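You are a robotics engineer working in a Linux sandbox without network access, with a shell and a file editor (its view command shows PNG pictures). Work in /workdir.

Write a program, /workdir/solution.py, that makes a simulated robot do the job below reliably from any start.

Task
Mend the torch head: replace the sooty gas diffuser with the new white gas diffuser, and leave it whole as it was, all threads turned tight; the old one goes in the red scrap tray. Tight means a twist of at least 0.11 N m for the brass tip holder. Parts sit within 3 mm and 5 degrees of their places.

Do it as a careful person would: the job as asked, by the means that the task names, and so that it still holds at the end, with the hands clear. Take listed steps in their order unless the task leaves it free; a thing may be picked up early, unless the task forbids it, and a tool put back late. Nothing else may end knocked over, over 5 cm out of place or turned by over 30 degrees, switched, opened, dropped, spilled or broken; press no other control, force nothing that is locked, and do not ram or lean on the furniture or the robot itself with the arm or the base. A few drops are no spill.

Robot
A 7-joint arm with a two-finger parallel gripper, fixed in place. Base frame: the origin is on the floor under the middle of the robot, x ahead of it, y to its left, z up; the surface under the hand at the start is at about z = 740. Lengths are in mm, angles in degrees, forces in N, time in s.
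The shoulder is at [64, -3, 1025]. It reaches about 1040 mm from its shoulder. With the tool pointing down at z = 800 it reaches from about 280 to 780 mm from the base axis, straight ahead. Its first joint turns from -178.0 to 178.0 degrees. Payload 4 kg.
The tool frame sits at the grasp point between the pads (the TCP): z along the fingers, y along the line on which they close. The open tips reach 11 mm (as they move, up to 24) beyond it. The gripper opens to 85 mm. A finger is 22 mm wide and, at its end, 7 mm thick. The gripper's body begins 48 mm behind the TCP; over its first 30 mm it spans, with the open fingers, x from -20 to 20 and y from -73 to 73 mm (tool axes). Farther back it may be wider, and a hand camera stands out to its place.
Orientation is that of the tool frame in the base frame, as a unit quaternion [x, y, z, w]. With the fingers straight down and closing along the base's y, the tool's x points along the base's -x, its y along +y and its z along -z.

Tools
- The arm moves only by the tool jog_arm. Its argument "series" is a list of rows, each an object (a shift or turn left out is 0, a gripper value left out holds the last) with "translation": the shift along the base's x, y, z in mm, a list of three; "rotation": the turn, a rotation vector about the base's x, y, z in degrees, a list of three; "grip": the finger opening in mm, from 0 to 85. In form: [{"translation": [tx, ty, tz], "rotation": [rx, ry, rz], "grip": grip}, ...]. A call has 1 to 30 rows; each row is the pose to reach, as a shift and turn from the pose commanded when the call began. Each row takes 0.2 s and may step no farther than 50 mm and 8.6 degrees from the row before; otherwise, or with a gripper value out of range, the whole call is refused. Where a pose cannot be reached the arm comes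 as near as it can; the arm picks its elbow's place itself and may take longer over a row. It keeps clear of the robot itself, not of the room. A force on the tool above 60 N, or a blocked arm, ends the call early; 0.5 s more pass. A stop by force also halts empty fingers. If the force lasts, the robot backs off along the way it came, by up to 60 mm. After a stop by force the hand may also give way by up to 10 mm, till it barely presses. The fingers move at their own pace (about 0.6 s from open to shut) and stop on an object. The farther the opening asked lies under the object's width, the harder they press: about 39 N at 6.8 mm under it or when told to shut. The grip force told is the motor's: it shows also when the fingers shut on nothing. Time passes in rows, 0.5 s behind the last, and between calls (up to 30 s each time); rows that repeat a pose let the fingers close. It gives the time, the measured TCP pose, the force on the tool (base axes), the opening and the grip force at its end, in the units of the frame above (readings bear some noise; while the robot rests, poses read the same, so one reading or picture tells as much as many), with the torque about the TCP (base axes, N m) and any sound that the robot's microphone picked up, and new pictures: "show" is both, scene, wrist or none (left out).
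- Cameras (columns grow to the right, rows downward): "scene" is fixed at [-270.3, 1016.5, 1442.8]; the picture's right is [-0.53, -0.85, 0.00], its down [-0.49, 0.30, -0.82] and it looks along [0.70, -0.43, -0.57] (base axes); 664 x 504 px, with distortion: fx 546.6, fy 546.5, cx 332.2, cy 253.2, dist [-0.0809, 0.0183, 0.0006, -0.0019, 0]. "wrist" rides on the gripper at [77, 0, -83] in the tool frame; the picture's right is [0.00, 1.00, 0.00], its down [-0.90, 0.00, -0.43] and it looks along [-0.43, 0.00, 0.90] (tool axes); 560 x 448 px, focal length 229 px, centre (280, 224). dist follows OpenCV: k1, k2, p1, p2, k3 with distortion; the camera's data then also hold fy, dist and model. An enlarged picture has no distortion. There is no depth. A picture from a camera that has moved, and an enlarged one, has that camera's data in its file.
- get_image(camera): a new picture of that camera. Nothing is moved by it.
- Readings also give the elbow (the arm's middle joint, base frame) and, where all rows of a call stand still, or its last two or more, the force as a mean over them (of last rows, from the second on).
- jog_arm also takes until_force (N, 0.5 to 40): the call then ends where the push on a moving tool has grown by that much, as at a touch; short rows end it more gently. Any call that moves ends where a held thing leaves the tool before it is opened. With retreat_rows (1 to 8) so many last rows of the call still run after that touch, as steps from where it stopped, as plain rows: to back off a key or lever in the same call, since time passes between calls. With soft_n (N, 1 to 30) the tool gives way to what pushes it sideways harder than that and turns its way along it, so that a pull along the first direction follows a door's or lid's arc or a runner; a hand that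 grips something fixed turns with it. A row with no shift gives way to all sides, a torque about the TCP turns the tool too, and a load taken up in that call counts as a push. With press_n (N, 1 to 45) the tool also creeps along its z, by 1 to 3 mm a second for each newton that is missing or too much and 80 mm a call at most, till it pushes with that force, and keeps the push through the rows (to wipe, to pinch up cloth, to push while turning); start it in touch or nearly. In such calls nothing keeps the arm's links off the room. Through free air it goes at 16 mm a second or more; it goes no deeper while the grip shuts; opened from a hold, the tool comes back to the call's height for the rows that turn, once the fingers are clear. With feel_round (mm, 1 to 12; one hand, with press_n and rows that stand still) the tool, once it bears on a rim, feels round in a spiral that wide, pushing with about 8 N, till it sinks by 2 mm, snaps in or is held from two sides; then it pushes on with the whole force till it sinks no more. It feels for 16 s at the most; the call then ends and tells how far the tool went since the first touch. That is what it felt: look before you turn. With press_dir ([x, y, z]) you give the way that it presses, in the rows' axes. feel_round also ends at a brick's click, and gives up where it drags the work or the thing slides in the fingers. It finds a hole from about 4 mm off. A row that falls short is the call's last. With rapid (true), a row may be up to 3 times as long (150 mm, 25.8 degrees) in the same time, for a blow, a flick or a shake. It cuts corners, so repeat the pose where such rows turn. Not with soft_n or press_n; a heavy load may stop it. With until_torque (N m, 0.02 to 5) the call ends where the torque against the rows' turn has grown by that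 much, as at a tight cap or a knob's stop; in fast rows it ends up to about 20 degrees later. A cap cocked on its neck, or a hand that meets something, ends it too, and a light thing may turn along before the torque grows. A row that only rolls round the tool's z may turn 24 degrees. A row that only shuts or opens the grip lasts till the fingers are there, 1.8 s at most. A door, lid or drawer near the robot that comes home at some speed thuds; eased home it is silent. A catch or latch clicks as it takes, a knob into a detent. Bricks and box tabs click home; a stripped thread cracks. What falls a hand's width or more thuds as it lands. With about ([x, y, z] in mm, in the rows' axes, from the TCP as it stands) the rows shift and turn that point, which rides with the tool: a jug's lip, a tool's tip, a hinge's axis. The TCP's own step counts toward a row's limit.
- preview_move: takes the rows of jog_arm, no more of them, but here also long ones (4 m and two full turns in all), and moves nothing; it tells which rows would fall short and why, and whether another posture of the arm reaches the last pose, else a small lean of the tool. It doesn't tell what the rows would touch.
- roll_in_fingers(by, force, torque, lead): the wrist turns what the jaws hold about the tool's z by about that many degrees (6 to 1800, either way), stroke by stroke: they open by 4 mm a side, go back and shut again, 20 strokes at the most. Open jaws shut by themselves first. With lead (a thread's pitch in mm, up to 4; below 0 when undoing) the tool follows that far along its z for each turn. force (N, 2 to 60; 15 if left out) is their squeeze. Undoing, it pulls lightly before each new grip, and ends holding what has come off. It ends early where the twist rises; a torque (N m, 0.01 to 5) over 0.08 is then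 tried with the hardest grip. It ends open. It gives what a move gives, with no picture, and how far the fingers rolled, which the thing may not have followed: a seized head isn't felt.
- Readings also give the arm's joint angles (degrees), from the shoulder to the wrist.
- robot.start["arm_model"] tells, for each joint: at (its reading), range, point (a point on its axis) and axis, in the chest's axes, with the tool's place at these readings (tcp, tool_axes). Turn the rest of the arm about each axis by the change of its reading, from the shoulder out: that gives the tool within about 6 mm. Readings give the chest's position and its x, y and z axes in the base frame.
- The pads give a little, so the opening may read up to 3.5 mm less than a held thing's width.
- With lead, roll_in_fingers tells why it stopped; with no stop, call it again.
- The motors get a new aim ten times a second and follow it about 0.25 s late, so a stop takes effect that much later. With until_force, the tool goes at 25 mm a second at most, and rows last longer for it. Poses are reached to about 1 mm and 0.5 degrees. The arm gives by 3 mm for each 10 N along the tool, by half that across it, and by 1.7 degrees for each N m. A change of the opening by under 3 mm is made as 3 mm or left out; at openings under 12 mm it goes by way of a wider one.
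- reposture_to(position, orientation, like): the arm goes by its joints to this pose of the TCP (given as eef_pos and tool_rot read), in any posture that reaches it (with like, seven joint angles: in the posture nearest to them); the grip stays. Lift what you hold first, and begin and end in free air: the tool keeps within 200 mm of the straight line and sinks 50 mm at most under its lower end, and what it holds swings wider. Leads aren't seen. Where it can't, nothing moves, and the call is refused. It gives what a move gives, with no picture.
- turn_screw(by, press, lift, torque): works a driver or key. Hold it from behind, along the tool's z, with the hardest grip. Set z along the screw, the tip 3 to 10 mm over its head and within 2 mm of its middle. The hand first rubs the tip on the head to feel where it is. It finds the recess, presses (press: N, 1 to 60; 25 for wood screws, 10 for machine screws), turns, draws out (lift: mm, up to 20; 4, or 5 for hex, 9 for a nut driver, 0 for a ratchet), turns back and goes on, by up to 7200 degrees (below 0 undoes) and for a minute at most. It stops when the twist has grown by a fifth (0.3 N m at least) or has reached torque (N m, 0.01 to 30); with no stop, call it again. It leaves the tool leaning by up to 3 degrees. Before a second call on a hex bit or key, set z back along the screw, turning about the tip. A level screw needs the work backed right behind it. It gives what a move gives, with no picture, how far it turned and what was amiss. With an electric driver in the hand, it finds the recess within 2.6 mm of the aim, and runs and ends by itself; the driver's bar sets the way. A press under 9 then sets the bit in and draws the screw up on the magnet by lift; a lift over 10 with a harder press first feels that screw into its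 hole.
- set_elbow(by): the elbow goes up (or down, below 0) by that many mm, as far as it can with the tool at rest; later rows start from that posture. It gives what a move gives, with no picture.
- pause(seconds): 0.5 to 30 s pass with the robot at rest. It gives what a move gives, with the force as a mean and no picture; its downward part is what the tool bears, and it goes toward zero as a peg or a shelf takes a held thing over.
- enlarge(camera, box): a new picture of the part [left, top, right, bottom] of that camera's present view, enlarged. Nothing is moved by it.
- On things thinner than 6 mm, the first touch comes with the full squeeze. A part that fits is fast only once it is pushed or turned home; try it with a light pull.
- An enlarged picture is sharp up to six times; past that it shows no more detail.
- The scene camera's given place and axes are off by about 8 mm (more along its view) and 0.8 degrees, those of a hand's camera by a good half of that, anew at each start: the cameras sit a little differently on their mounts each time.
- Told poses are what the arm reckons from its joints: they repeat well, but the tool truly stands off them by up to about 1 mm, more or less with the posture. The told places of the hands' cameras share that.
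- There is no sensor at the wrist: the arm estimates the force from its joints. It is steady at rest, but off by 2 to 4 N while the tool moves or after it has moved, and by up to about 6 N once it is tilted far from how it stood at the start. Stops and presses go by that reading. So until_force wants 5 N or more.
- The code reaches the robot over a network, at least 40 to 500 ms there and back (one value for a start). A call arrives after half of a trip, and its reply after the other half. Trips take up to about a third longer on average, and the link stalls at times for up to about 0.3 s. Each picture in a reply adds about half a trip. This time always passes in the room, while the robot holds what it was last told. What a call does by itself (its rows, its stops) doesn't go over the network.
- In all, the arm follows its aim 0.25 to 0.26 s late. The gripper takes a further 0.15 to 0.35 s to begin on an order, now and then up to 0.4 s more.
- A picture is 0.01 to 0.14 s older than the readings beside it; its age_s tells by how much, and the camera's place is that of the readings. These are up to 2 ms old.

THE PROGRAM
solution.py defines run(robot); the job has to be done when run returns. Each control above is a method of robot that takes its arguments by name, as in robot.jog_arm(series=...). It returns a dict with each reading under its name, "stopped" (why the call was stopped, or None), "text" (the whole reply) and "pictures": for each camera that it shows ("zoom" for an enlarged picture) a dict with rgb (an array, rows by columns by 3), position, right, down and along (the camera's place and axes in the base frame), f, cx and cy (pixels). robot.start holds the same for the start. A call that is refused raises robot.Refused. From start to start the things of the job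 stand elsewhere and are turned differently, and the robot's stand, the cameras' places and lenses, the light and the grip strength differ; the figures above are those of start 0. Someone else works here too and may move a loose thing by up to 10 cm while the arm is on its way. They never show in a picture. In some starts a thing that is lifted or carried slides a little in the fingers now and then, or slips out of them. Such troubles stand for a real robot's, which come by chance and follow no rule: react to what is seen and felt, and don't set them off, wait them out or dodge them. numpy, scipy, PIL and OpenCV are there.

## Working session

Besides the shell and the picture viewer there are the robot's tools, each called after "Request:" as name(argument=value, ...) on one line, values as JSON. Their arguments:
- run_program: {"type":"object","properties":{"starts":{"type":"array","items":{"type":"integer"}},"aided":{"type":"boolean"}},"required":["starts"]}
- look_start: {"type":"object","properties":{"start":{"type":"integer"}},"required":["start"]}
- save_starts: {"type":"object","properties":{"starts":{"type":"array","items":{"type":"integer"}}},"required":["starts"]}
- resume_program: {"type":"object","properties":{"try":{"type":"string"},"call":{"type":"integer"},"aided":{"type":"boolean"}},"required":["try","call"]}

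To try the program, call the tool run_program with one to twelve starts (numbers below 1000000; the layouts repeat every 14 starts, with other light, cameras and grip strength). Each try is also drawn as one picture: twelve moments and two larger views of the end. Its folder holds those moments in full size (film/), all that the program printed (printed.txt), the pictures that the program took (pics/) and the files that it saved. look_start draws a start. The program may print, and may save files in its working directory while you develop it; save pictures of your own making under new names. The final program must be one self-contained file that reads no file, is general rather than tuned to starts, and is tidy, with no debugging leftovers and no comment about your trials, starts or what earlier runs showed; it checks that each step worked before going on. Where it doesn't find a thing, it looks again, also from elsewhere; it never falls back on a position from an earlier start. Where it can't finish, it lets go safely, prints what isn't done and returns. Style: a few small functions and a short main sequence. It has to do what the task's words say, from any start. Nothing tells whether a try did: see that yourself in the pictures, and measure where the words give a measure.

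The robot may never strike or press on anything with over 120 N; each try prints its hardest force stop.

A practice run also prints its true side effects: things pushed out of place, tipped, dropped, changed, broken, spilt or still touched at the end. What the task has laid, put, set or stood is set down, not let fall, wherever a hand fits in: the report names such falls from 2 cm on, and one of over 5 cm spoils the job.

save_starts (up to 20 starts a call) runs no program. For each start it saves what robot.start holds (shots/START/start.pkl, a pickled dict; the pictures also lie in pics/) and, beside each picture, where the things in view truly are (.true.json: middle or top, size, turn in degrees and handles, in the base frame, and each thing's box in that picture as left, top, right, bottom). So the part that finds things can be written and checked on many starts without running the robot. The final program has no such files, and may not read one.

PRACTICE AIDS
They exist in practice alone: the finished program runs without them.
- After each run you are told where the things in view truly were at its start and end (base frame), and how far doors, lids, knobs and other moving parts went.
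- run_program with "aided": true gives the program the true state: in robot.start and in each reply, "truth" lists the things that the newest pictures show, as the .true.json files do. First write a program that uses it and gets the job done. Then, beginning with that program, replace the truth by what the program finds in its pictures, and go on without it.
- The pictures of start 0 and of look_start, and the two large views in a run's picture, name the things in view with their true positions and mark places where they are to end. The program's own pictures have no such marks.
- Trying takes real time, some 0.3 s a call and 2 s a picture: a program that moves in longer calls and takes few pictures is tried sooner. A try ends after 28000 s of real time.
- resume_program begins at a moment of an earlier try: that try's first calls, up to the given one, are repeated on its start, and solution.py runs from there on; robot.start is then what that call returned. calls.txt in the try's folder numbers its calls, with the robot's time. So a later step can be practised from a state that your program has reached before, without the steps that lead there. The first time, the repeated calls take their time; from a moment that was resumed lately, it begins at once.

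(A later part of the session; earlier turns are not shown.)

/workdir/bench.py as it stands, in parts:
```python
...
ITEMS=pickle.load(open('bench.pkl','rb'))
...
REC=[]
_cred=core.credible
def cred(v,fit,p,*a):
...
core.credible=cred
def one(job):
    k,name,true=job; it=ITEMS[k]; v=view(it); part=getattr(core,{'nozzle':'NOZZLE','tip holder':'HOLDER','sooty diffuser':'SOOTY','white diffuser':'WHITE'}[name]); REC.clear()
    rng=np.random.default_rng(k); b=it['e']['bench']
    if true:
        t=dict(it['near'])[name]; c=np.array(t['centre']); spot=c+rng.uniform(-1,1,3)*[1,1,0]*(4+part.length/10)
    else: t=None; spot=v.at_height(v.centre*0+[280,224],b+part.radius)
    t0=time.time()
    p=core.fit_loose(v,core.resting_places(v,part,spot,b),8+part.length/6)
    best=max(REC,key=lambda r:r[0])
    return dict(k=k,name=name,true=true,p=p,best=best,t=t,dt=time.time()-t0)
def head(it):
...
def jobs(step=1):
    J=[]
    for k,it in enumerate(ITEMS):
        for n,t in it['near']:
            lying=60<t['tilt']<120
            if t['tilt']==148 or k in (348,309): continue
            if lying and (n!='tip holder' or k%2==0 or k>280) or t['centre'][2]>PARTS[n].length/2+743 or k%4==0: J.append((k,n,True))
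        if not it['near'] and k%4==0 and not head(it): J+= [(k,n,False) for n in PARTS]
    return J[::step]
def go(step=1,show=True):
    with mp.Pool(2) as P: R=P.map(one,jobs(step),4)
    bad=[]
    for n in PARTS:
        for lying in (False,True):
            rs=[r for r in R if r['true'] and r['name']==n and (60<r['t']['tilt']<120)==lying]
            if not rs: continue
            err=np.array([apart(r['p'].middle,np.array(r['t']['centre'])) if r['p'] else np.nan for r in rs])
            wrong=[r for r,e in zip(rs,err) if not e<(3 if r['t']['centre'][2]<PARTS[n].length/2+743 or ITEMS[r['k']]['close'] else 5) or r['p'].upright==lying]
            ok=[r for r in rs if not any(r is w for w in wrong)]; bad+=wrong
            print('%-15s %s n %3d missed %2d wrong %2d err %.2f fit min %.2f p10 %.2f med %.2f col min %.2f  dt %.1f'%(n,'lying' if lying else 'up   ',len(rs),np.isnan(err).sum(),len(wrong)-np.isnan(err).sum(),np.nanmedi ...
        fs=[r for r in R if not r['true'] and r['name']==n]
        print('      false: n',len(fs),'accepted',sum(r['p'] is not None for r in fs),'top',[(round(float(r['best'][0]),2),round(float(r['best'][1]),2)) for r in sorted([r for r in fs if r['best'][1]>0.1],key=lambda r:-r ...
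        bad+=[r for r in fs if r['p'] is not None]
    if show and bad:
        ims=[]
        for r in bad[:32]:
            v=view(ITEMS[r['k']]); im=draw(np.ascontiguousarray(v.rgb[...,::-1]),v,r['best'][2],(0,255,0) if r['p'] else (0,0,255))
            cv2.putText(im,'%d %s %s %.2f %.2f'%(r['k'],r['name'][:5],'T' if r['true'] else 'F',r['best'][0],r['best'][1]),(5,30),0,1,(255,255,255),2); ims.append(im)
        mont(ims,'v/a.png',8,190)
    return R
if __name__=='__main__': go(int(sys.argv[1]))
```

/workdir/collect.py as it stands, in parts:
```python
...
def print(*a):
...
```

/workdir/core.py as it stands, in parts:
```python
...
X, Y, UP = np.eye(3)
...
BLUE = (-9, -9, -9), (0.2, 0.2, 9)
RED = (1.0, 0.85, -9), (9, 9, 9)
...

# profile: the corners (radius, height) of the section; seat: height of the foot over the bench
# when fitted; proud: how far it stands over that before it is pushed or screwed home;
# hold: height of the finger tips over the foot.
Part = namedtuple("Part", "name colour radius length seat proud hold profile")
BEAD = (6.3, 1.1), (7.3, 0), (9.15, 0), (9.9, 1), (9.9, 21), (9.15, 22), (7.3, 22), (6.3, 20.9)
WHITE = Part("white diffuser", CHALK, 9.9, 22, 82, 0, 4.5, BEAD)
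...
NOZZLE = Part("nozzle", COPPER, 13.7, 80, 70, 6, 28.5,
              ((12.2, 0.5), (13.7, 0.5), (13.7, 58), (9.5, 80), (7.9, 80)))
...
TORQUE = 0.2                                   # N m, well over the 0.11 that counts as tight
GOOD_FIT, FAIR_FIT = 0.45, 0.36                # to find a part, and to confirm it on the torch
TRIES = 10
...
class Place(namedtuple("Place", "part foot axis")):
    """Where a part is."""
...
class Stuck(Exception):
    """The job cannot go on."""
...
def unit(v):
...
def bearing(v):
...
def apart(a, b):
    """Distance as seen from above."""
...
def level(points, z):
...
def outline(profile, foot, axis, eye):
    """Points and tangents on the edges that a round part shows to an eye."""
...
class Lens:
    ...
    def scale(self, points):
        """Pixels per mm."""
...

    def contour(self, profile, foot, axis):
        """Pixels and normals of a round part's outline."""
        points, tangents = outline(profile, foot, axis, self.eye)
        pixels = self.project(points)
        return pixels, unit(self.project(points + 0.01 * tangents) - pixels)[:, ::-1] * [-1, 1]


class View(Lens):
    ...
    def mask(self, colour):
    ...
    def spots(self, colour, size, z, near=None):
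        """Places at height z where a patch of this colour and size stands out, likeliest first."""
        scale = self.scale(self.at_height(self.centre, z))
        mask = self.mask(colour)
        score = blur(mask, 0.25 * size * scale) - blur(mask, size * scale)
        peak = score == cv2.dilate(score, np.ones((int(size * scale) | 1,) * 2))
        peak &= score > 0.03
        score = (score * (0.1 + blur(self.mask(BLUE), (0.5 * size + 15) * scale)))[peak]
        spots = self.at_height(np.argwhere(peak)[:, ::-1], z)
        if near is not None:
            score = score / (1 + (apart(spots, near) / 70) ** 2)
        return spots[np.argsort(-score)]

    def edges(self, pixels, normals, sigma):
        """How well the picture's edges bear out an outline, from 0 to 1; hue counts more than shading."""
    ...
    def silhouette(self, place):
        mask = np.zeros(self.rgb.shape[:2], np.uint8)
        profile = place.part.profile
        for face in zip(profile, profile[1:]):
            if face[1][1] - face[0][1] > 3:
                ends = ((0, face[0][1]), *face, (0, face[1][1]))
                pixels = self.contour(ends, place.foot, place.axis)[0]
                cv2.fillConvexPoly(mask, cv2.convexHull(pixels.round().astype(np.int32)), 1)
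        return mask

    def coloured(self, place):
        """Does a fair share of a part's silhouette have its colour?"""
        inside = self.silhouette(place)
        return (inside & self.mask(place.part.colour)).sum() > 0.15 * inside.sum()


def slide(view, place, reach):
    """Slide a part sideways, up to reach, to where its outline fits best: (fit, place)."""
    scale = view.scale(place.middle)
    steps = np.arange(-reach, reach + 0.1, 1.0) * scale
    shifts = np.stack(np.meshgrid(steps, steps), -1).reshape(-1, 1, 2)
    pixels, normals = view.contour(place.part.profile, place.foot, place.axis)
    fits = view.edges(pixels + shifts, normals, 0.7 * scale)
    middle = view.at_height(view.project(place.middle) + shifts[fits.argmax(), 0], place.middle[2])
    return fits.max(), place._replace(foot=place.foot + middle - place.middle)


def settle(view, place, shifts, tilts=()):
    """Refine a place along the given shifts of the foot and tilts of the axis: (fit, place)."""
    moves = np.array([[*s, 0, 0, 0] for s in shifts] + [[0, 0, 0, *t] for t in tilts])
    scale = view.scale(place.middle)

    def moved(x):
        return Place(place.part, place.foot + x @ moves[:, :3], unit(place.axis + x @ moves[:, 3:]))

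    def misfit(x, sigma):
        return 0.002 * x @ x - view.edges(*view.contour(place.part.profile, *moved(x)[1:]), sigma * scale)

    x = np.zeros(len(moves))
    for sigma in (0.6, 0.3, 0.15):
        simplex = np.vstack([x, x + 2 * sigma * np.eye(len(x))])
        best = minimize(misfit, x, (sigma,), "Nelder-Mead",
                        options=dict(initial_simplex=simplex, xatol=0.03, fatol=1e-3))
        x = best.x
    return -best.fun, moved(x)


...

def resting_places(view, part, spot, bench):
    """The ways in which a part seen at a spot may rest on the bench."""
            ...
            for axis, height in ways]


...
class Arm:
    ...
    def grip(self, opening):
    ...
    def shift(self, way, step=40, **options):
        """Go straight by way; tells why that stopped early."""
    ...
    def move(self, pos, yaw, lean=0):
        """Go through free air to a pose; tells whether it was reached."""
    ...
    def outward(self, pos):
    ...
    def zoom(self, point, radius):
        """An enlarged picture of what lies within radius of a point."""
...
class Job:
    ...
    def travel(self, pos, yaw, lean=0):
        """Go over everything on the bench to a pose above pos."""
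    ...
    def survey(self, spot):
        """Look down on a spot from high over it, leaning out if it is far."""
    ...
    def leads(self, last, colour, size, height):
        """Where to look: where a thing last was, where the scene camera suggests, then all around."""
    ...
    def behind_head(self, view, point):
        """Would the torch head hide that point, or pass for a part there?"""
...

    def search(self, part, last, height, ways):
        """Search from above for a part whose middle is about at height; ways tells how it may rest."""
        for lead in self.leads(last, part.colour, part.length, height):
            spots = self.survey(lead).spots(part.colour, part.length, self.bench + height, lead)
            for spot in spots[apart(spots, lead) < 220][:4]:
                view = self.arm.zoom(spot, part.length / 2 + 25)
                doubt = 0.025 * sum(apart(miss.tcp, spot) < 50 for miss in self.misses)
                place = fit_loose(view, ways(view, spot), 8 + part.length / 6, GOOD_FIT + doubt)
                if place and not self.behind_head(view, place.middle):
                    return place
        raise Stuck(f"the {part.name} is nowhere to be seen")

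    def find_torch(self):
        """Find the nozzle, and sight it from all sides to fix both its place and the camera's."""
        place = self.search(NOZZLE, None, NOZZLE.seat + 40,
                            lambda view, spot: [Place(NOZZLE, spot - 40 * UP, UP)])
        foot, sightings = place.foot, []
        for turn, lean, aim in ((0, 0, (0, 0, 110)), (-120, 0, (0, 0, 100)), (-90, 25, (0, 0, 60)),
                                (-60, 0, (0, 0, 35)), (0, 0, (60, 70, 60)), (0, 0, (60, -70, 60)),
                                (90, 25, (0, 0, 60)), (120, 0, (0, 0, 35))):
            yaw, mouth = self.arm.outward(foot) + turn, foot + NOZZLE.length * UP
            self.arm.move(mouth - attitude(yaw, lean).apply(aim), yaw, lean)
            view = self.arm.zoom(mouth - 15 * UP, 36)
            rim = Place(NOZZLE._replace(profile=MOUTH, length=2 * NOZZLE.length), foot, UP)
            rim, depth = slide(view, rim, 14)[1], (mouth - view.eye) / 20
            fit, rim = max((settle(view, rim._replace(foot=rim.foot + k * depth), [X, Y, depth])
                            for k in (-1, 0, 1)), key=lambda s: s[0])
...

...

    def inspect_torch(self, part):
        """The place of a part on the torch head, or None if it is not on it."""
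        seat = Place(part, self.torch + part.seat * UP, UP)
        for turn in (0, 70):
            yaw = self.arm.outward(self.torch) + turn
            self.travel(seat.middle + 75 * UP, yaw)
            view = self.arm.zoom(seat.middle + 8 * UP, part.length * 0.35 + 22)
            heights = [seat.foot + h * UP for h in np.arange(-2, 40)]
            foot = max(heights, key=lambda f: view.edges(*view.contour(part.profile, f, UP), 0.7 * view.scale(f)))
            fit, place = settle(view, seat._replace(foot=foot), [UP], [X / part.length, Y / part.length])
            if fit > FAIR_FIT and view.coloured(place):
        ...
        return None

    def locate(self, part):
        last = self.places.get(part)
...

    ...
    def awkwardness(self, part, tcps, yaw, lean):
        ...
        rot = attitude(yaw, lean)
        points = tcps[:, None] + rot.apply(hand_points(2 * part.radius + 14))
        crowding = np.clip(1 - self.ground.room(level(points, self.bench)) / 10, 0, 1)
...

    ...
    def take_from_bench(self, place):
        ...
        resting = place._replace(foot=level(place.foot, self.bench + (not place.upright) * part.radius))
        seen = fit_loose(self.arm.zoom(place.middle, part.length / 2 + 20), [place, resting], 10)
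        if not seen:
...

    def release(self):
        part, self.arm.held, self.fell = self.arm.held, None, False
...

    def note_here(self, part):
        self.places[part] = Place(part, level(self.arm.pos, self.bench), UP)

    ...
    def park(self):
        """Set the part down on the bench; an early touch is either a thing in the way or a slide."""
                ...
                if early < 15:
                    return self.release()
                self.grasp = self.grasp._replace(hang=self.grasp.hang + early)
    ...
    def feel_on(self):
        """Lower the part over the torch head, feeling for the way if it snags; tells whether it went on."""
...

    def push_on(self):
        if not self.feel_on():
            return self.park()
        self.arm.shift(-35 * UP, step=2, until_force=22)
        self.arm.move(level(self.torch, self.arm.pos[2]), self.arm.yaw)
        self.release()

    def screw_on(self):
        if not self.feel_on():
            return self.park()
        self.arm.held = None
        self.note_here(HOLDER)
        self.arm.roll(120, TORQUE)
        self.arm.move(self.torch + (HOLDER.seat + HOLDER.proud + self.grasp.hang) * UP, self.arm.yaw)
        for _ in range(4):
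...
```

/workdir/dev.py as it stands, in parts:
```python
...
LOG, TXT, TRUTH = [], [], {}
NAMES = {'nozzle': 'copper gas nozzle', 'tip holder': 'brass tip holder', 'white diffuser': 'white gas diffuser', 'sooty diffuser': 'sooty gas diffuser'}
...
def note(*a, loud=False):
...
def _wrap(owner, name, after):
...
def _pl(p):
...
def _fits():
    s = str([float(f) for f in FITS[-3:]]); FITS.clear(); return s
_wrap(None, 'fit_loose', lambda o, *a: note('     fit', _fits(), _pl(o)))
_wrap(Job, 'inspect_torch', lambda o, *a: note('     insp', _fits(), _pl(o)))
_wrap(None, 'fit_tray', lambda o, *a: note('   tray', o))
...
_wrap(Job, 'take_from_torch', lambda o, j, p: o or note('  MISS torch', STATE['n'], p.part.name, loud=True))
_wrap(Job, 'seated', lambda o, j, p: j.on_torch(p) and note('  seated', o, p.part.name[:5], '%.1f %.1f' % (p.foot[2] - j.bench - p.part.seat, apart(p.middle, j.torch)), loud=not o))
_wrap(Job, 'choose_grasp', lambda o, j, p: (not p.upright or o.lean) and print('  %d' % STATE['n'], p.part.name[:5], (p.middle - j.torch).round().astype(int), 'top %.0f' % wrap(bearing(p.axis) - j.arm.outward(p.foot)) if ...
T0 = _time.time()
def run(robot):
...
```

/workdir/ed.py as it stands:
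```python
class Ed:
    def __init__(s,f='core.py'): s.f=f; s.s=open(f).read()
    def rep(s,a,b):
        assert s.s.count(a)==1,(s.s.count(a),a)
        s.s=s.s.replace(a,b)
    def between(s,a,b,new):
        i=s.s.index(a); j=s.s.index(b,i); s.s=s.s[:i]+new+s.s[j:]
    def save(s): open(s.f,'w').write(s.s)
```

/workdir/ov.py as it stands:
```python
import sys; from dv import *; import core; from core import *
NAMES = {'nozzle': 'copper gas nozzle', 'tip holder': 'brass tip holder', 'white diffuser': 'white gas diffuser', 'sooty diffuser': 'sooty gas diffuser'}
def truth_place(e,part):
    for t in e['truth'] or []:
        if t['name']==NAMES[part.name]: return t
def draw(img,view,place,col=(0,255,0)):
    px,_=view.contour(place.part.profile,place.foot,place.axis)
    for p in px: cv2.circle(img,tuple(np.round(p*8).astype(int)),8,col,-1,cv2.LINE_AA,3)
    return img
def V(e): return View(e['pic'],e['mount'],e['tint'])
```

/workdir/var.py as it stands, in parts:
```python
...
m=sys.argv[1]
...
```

```bash
cd /workdir && python3 - <<'E'
from ed import Ed
e=Ed()
e.rep("GOOD_FIT, FAIR_FIT = 0.45, 0.36                # to find a part, and to confirm it on the torch",
      "SURE_FIT, GOOD_FIT, FAIR_FIT = 0.6, 0.45, 0.36 # how well an outline has to match a picture")
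e.between("def settle(","def resting_places",'''def settle(views, place, shifts, tilts=()):
    """Refine a place along the given shifts of the foot and tilts of the axis: (fit, place)."""
    moves = np.array([[*s, 0, 0, 0] for s in shifts] + [[0, 0, 0, *t] for t in tilts])

    def moved(x):
        return Place(place.part, place.foot + x @ moves[:, :3], unit(place.axis + x @ moves[:, 3:]))

    def misfit(x, sigma):
        return 0.002 * x @ x - np.mean([view.edges(*view.contour(moved(x)), sigma * view.scale(place.middle))
                                        for view in views])

    x = np.zeros(len(moves))
    for sigma in (0.6, 0.3, 0.15):
        simplex = np.vstack([x, x + 2 * sigma * np.eye(len(x))])
        best = minimize(misfit, x, (sigma,), "Nelder-Mead",
                        options=dict(initial_simplex=simplex, xatol=0.03, fatol=1e-3))
        x = best.x
    return -best.fun, moved(x)


def fit_loose(view, guesses, reach):
    """Where the picture shows a part, near the guessed places or a little higher: (fit, place or None)."""
    best = GOOD_FIT, None
    for _, place in sorted((slide(view, g, reach) for g in guesses), key=lambda s: -s[0])[:3]:
        nearer = 4 * unit(view.eye - place.middle)
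        tilts = [] if place.upright else np.array([np.cross(UP, place.axis), 2 * UP]) * 2 / place.part.length
        fit, seen = settle([view], place, [X, Y, nearer], tilts)
        if fit > best[0] and view.coloured(seen):
            rise = seen.middle[2] - place.middle[2]
            middle = seen.middle - (rise < 3) * rise * nearer / nearer[2]
            axis = UP if place.upright else unit(level(seen.axis, 0))
            best = fit, Place(place.part, middle - axis * place.part.length / 2, axis)
    return best


def fit_stacked(views, seat):
    """How high over its seat and how tilted the pictures show a part: (fit, place)."""
    raised = [seat._replace(foot=seat.foot + h * UP) for h in range(-2, 40)]
    place = max(raised, key=lambda p: sum(v.edges(*v.contour(p), 0.7 * v.scale(p.foot)) for v in views))
    return settle(views, place, [UP], np.array([X, Y]) / seat.part.length)


''')
e.rep('''    def contour(self, profile, foot, axis):
        """Pixels and normals of a round part's outline."""
        points, tangents = outline(profile, foot, axis, self.eye)
''','''    def contour(self, place, profile=None):
        """Pixels and normals of a part's outline."""
        points, tangents = outline(profile or place.part.profile, place.foot, place.axis, self.eye)
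''')
e.rep("pixels = self.contour(ends, place.foot, place.axis)[0]","pixels = self.contour(place, ends)[0]")
e.rep("view.contour(place.part.profile, place.foot, place.axis)","view.contour(place)")
e.rep('''        return (inside & self.mask(place.part.colour)).sum() > 0.15 * inside.sum()
''','''        return (inside & self.mask(place.part.colour)).sum() > 0.15 * inside.sum()

    def alone(self, place):
        """The share of bare bench in a band round a part."""
        band = cv2.distanceTransform(1 - self.silhouette(place), cv2.DIST_L2, 3) / self.scale(place.middle)
        return self.mask(BLUE)[(band > 0) & (band < 10)].mean()
''')
e.between("    def search(self, part, last","    def find_torch",'''    def search(self, part, last, height, ways):
        """Search from above for a part whose middle is about at height; ways tells how it may rest.

        A match counts for more on bare bench, and for less where a grasp has missed. A doubtful
        one is taken only if a few more looks bring nothing better.
        """
        best, found = 0, None
        for looks, lead in enumerate(self.leads(last, part.colour, part.length, height)):
            spots = self.survey(lead).spots(part.colour, part.length, self.bench + height, lead)
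            for spot in spots[apart(spots, lead) < 220][:5]:
                view = self.arm.zoom(spot, part.length / 2 + 25)
                fit, place = fit_loose(view, ways(view, spot), 8 + part.length / 6)
                if place and not self.behind_head(view, place.middle):
                    fit += 0.15 * view.alone(place) - 0.04 * sum(apart(m.tcp, spot) < 50 for m in self.misses)
                    if fit > best:
                        best, found = fit, (place, self.ground)
                if best > SURE_FIT:
                    break
            if found and best > SURE_FIT - 0.025 * looks:
                break
        if not found:
            raise Stuck(f"the {part.name} is nowhere to be seen")
        place, self.ground = found
        return place

''')
e.rep("settle(view, rim._replace","settle([view], rim._replace")
e.between("    def inspect_torch(","    def locate(",'''    def inspect_torch(self, part):
        """The place of a part on the torch head as seen from two sides, or None if it is not on it."""
        seat, views = Place(part, self.torch + part.seat * UP, UP), []
        for turn in (80, 0):
            self.travel(seat.middle + 75 * UP, self.arm.outward(self.torch) + turn)
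            views.append(self.arm.zoom(seat.middle + 8 * UP, part.length * 0.35 + 22))
        fit, place = fit_stacked(views, seat)
        return place if fit > FAIR_FIT and views[-1].coloured(place) else None

''')
e.rep("[place, resting], 10)","[place, resting], 10)[1]")
e.rep("(apart(spots, near) / 70) ** 2","(apart(spots, near) / 100) ** 2")
e.between("    def push_on(self):","    def screw_on",'''    def push_on(self):
        """Push the nozzle home, then once more with the fingers across, which sets it straight."""
        if not self.feel_on():
            return self.park()
        self.arm.shift(-35 * UP, step=2, until_force=22)
        self.arm.move(level(self.torch, self.arm.pos[2]), self.arm.yaw)
        self.let_go()
        if self.arm.move(self.torch + (NOZZLE.seat + self.grasp.hang) * UP, self.arm.yaw + 90):
            self.arm.grip(0)
            self.arm.shift(-12 * UP, step=2, until_force=15)
            self.arm.move(level(self.torch, self.arm.pos[2]), self.arm.yaw)
            self.arm.grip(NOZZLE.opening)

''')
e.between("    def release(self):","    def note_here",'''    def let_go(self):
        part, self.arm.held, self.fell = self.arm.held, None, False
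        self.note_here(part)
        self.arm.grip(part.opening)

''')
e.s=e.s.replace("self.release()","self.let_go()").replace("2 * part.radius + 14","part.opening")
e.rep('''Part = namedtuple("Part", "name colour radius length seat proud hold profile")
''','''class Part(namedtuple("Part", "name colour radius length seat proud hold profile")):
    """A round part.

    seat: height of its foot over the bench when fitted; proud: how far it stands over that
    before it is pushed or screwed home; hold: height of the finger tips over the foot;
    profile: the corners (radius, height) of its section.
    """

    @property
    def opening(self):
        return 2 * self.radius + 14


''')
e.between("# profile: the corners","class Part(","\n")
e.save()
d=Ed('dev.py')
d.rep("_fits(), _pl(o)))\n_wrap(Job, 'inspect_torch'","_fits(), _pl(o[1])))\n_wrap(Job, 'inspect_torch'")
d.rep("T0 = _time.time()","_wrap(View, 'alone', lambda o, *a: note('     alone %.2f' % o))\nT0 = _time.time()")
d.rep("apart(p.middle, j.torch)), loud=not o))","apart(p.middle, j.torch)), 'true tilt', (TRUTH.get(NAMES[p.part.name]) or {}).get('tilt'), loud=not o or p.part == NOZZLE))")
d.save()
o=Ed('ov.py'); o.rep("view.contour(place.part.profile,place.foot,place.axis)","view.contour(place)"); o.save()
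E
sed -n 1,75p core.py
```

```text
"""Mend the torch head: exchange its sooty gas diffuser for the new white one.

All parts are round. Each is spotted by its colour, located by fitting its outline to an
enlarged wrist picture, and looked at again before every grasp and after every release.
Lengths are in mm, angles in degrees, forces in N.
"""
from collections import namedtuple
from contextlib import suppress

import cv2
import numpy as np
from scipy.optimize import least_squares, minimize
from scipy.spatial.transform import Rotation as Rot

X, Y, UP = np.eye(3)

# Colours, as lower and upper bounds on log(R/B), log(R/G) and log brightness against the bench.
BLUE = (-9, -9, -9), (0.2, 0.2, 9)
RED = (1.0, 0.85, -9), (9, 9, 9)
COPPER = (0.62, -9, -9), (9, 0.85, 9)
CHALK = (0.22, -9, 0.05), (0.62, 0.5, 9)
SOOT = (0.3, -9, -9), (0.9, 0.6, -0.6)


class Part(namedtuple("Part", "name colour radius length seat proud hold profile")):
    """A round part.

    seat: height of its foot over the bench when fitted; proud: how far it stands over that
    before it is pushed or screwed home; hold: height of the finger tips over the foot;
    profile: the corners (radius, height) of its section.
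    """

    @property
    def opening(self):
        return 2 * self.radius + 14


BEAD = (6.3, 1.1), (7.3, 0), (9.15, 0), (9.9, 1), (9.9, 21), (9.15, 22), (7.3, 22), (6.3, 20.9)
WHITE = Part("white diffuser", CHALK, 9.9, 22, 82, 0, 4.5, BEAD)
SOOTY = Part("sooty diffuser", SOOT, 9.9, 22, 82, 0, 4.5, BEAD)
HOLDER = Part("tip holder", COPPER, 8.7, 44, 104, 5, 3.5,
              ((5.4, 0.45), (8.7, 0.45), (8.7, 19.1), (5.05, 19.1), (5.05, 35.5), (2.9, 44), (0.6, 44)))
NOZZLE = Part("nozzle", COPPER, 13.7, 80, 70, 6, 28.5,
              ((12.2, 0.5), (13.7, 0.5), (13.7, 58), (9.5, 80), (7.9, 80)))
MOUTH = (9.47, 80), (7.88, 80)                 # the rim of the nozzle
STUD_TOP, PITCH = 113, 1.25                    # the stud that takes the holder
TRAY_RIM, TRAY_FLOOR = 25, 4
BENCH_Z = 740                                  # rough; measured on the nozzle
TIPS = np.array([[-11, 0, 23.5], [11, 0, 23.5]])   # corners of the finger tips, tool frame
WRIST, REACH = 310, (270, 720)                 # wrist behind the TCP, and from the shoulder
STAND_OFF = 65                                 # from the close look to the grasp
TORQUE = 0.2                                   # N m, well over the 0.11 that counts as tight
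SURE_FIT, GOOD_FIT, FAIR_FIT = 0.6, 0.45, 0.36 # how well an outline has to match a picture
TRIES = 10

# lean: at the grasp; end_lean: when setting down; next_lean: at the grasp after that;
# hang: height of the TCP over the part's underside when setting down.
Grasp = namedtuple("Grasp", "tcp yaw lean end_lean next_lean hang")


class Place(namedtuple("Place", "part foot axis")):
    """Where a part is."""

    @property
    def middle(self):
        return self.foot + self.axis * self.part.length / 2

    @property
    def upright(self):
        return self.axis[2] > 0.7


class Slipped(Exception):
    """The part left the fingers, or slid down to its narrow end."""
```

```bash
cd /workdir && python3 bench_build.py && python3 - <<'E'
from ed import Ed
b=Ed('bench.py')
b.between("_cred=core.credible","def one(",'''_settle=core.settle
def st(vs,*a):
    fit,p=_settle(vs,*a); v=vs[0]; s=v.silhouette(p)>0
    REC.append((fit,v.mask(p.part.colour)[s].mean() if s.any() else 0,p)); return fit,p
core.settle=st
''')
b.rep("    p=core.fit_loose(v,core.resting_places(v,part,spot,b),8+part.length/6)\n","    f,p=core.fit_loose(v,core.resting_places(v,part,spot,b),8+part.length/6); score=p and f+0.15*v.alone(p)\n")
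b.rep("return dict(k=k,","return dict(score=score,k=k,")
b.rep("        fs=[r for r in R","            print('          score',np.percentile([r['score'] for r in ok],[0,10,50]).round(2))\n        fs=[r for r in R")
b.rep("sum(r['p'] is not None for r in fs),","[(round(float(r['score']),2),round(r['best'][2].middle[2]-750)) for r in fs if r['p']],")
b.rep("if not it['near'] and k%4==0","if not it['near'] and (k%4==0 or k>440)")
b.rep("or k%4==0: J.append","or k%6==0: J.append")
b.save()
E
time python3 bench.py 1
```

```text
613 431
nozzle          up    n  14 missed  0 wrong  0 err 0.90 fit min 0.53 p10 0.55 med 0.64 col min 0.28  dt 1.2
          score [0.59 0.65 0.73]
nozzle          lying n  28 missed  0 wrong  0 err 1.03 fit min 0.52 p10 0.59 med 0.68 col min 0.67  dt 1.2
          score [0.65 0.71 0.82]
      false: n 61 accepted [] top [(0.52, 0.12), (0.41, 0.82), (0.28, 0.89), (0.27, 0.12), (0.25, 0.92), (0.15, 0.67)]
tip holder      up    n  13 missed  0 wrong  0 err 1.16 fit min 0.65 p10 0.70 med 0.71 col min 0.59  dt 0.9
          score [0.66 0.74 0.86]
tip holder      lying n  38 missed  0 wrong  1 err 0.83 fit min 0.56 p10 0.58 med 0.63 col min 0.74  dt 1.0
          score [0.67 0.72 0.76]
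      false: n 61 accepted [] top [(0.43, 0.6), (0.43, 0.57), (0.41, 0.15), (0.4, 0.41), (0.4, 0.12), (0.38, 0.93), (0.37, 0.56)]
sooty diffuser  up    n  31 missed  0 wrong  0 err 1.00 fit min 0.49 p10 0.52 med 0.64 col min 0.40  dt 0.8
          score [0.49 0.56 0.64]
sooty diffuser  lying n  14 missed  0 wrong  0 err 1.04 fit min 0.49 p10 0.51 med 0.55 col min 0.31  dt 0.9
          score [0.64 0.66 0.7 ]
      false: n 61 accepted [(0.51, -1), (0.54, 1), (0.48, -2), (0.53, 3), (0.69, -8)] top [(0.65, 0.43), (0.5, 0.52), (0.49, 0.33), (0.46, 0.32), (0.45, 0.3), (0.42, 0.19), (0.41, 0.21)]
white diffuser  up    n  34 missed  2 wrong  1 err 0.86 fit min 0.53 p10 0.60 med 0.67 col min 0.32  dt 0.8
          score [0.53 0.61 0.81]
white diffuser  lying n  18 missed  1 wrong  1 err 0.63 fit min 0.52 p10 0.55 med 0.62 col min 0.44  dt 0.8
          score [0.66 0.69 0.75]
      false: n 61 accepted [(0.54, 2), (0.57, 6), (0.56, -2), (0.55, 4), (0.55, 4), (0.55, 9), (0.53, 14)] top [(0.53, 0.34), (0.52, 0.35), (0.51, 0.34), (0.5, 0.35), (0.5, 0.33), (0.49, 1.0), (0.49, 0.9)]
real	3m34.911s
user	6m56.666s
sys	0m7.977s
```

View /workdir/v/a.png

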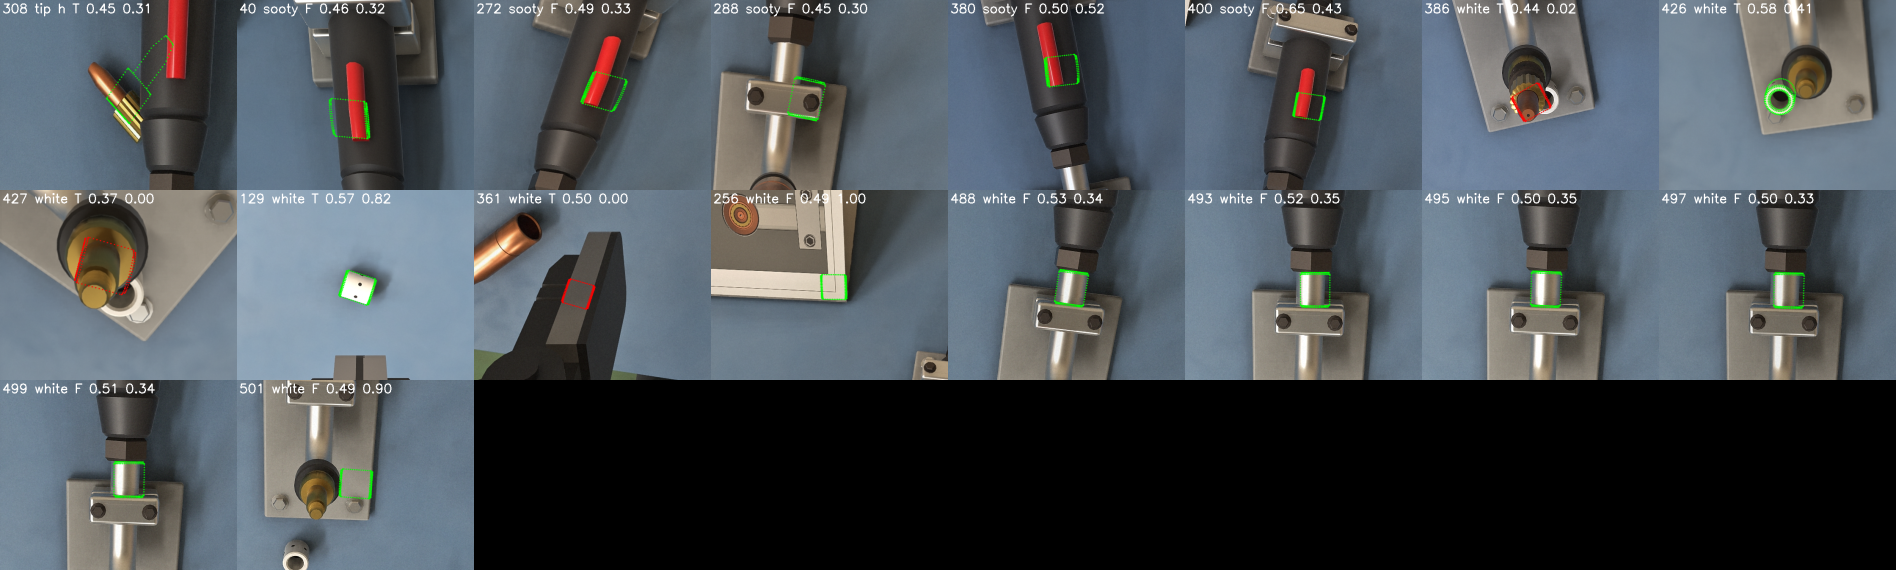

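```bash
cd /workdir && cat > sep.py <<'E'
from bench import *
def jobs2():
    J=[]
    for k,it in enumerate(ITEMS):
        for n,t in it['near']:
            if 'diff' in n and (60<t['tilt']<120 or t['centre'][2]>753 or k%6==0) and k not in (386,427,361): J.append((k,n,True))
        if not head(it): J+=[(k,n,False) for n in ('white diffuser','sooty diffuser') if not it['near']]
    return J
def two(j):
    r=one(j); p=r['p']
    if not p: return r
    v=view(ITEMS[j[0]]); b=r['best'][2] if abs(r['best'][2].axis@p.axis)>0.9 else p
    band=cv2.distanceTransform(1-v.silhouette(p),cv2.DIST_L2,3)/v.scale(p.middle)
    r['alone']=(v.mask(BLUE)|v.mask(RED))[(band>0)&(band<10)].mean()
    px,n=v.contour(b); sec=((bearing(px-px.mean(0))+180)//45).astype(int)%8
    s=np.array([v.edges(px[sec==i],n[sec==i],0.25*v.scale(p.middle)) for i in range(8) if (sec==i).any()])
    r['geo']=np.exp(np.log(s+0.02).mean()); r['low']=np.sort(s)[:3].mean(); r['col']=r['best'][1]
    return r
if __name__=='__main__':
    with mp.Pool(2) as P: R=P.map(two,jobs2(),4)
    pickle.dump([r for r in R if r['p']],open('sep.pkl','wb'))
    for r in sorted([r for r in R if r['p']],key=lambda r:(r['true'],r['p'].upright,r['name'],r['low'])):
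        if not r['true'] or not r['p'].upright or r['low']<0.4: print(r['k'],r['name'][:5],r['true'],'up' if r['p'].upright else 'ly','fit %.2f alone %.2f geo %.2f low %.2f col %.2f'%(r['best'][0],r['alone'],r['geo'],r['low'],r['col']))
E
time python3 sep.py
```

```text
40 sooty False ly fit 0.46 alone 0.46 geo 0.18 low 0.02 col 0.32
272 sooty False ly fit 0.49 alone 0.46 geo 0.21 low 0.03 col 0.33
273 sooty False ly fit 0.48 alone 0.32 geo 0.22 low 0.03 col 0.41
370 sooty False ly fit 0.48 alone 0.13 geo 0.23 low 0.04 col 0.29
269 sooty False ly fit 0.47 alone 0.43 geo 0.24 low 0.08 col 0.54
382 sooty False ly fit 0.55 alone 0.30 geo 0.28 low 0.08 col 0.51
193 sooty False ly fit 0.61 alone 0.46 geo 0.29 low 0.08 col 0.37
383 sooty False ly fit 0.50 alone 0.17 geo 0.34 low 0.08 col 0.46
286 sooty False ly fit 0.55 alone 0.29 geo 0.30 low 0.10 col 0.50
380 sooty False ly fit 0.50 alone 0.32 geo 0.34 low 0.11 col 0.52
288 sooty False ly fit 0.45 alone 0.17 geo 0.30 low 0.14 col 0.30
41 sooty False ly fit 0.64 alone 0.37 geo 0.35 low 0.18 col 0.40
400 sooty False ly fit 0.65 alone 0.39 geo 0.43 low 0.21 col 0.43
190 sooty False ly fit 0.56 alone 0.43 geo 0.38 low 0.23 col 0.22
394 sooty False ly fit 0.55 alone 0.49 geo 0.43 low 0.24 col 0.57
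270 sooty False ly fit 0.57 alone 0.49 geo 0.42 low 0.25 col 0.57
257 white False ly fit 0.53 alone 0.28 geo 0.13 low 0.05 col 0.98
256 white False ly fit 0.49 alone 0.31 geo 0.35 low 0.11 col 1.00
501 white False ly fit 0.49 alone 0.28 geo 0.33 low 0.17 col 0.90
499 white False ly fit 0.51 alone 0.29 geo 0.32 low 0.18 col 0.34
493 white False ly fit 0.52 alone 0.28 geo 0.37 low 0.20 col 0.35
497 white False ly fit 0.50 alone 0.30 geo 0.35 low 0.21 col 0.33
495 white False ly fit 0.50 alone 0.29 geo 0.46 low 0.29 col 0.35
488 white False ly fit 0.53 alone 0.30 geo 0.54 low 0.41 col 0.34
413 white False ly fit 0.53 alone 0.43 geo 0.57 low 0.47 col 0.32
339 sooty True ly fit 0.49 alone 0.98 geo 0.60 low 0.44 col 0.47
338 sooty True ly fit 0.54 alone 0.99 geo 0.61 low 0.46 col 0.50
246 sooty True ly fit 0.55 alone 0.80 geo 0.62 low 0.46 col 0.52
422 sooty True ly fit 0.51 alone 0.98 geo 0.64 low 0.47 col 0.50
326 sooty True ly fit 0.56 alone 0.99 geo 0.65 low 0.49 col 0.34
327 sooty True ly fit 0.52 alone 0.98 geo 0.66 low 0.52 col 0.42
247 sooty True ly fit 0.54 alone 0.80 geo 0.69 low 0.52 col 0.81
46 sooty True ly fit 0.58 alone 0.99 geo 0.64 low 0.52 col 0.79
340 sooty True ly fit 0.55 alone 0.97 geo 0.64 low 0.53 col 0.41
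421 sooty True ly fit 0.60 alone 1.00 geo 0.64 low 0.54 col 0.55
45 sooty True ly fit 0.61 alone 0.99 geo 0.67 low 0.58 col 0.54
248 sooty True ly fit 0.61 alone 0.77 geo 0.69 low 0.60 col 0.54
423 sooty True ly fit 0.55 alone 0.98 geo 0.67 low 0.61 col 0.31
328 sooty True ly fit 0.59 alone 0.97 geo 0.71 low 0.63 col 0.36
343 white True ly fit 0.52 alone 0.96 geo 0.63 low 0.48 col 0.69
362 white True ly fit 0.55 alone 0.83 geo 0.66 low 0.51 col 0.87
253 white True ly fit 0.62 alone 0.96 geo 0.67 low 0.51 col 0.81
251 white True ly fit 0.63 alone 0.96 geo 0.66 low 0.52 col 0.66
363 white True ly fit 0.62 alone 0.81 geo 0.67 low 0.53 col 0.86
344 white True ly fit 0.55 alone 0.97 geo 0.69 low 0.54 col 0.74
129 white True ly fit 0.57 alone 0.98 geo 0.63 low 0.54 col 0.82
293 white True ly fit 0.58 alone 0.95 geo 0.68 low 0.54 col 0.81
294 white True ly fit 0.60 alone 0.97 geo 0.68 low 0.55 col 0.93
345 white True ly fit 0.56 alone 0.97 geo 0.67 low 0.58 col 0.80
292 white True ly fit 0.62 alone 0.98 geo 0.70 low 0.59 col 0.64
252 white True ly fit 0.57 alone 0.97 geo 0.69 low 0.59 col 0.89
201 white True ly fit 0.64 alone 0.97 geo 0.71 low 0.62 col 0.91
202 white True ly fit 0.64 alone 1.00 geo 0.72 low 0.63 col 0.66
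56 white True ly fit 0.68 alone 0.97 geo 0.73 low 0.63 col 0.88
130 white True ly fit 0.66 alone 1.00 geo 0.73 low 0.66 col 0.44
57 white True ly fit 0.67 alone 0.98 geo 0.73 low 0.66 col 0.60
real	2m54.896s
user	5m43.579s
sys	0m2.340s
```

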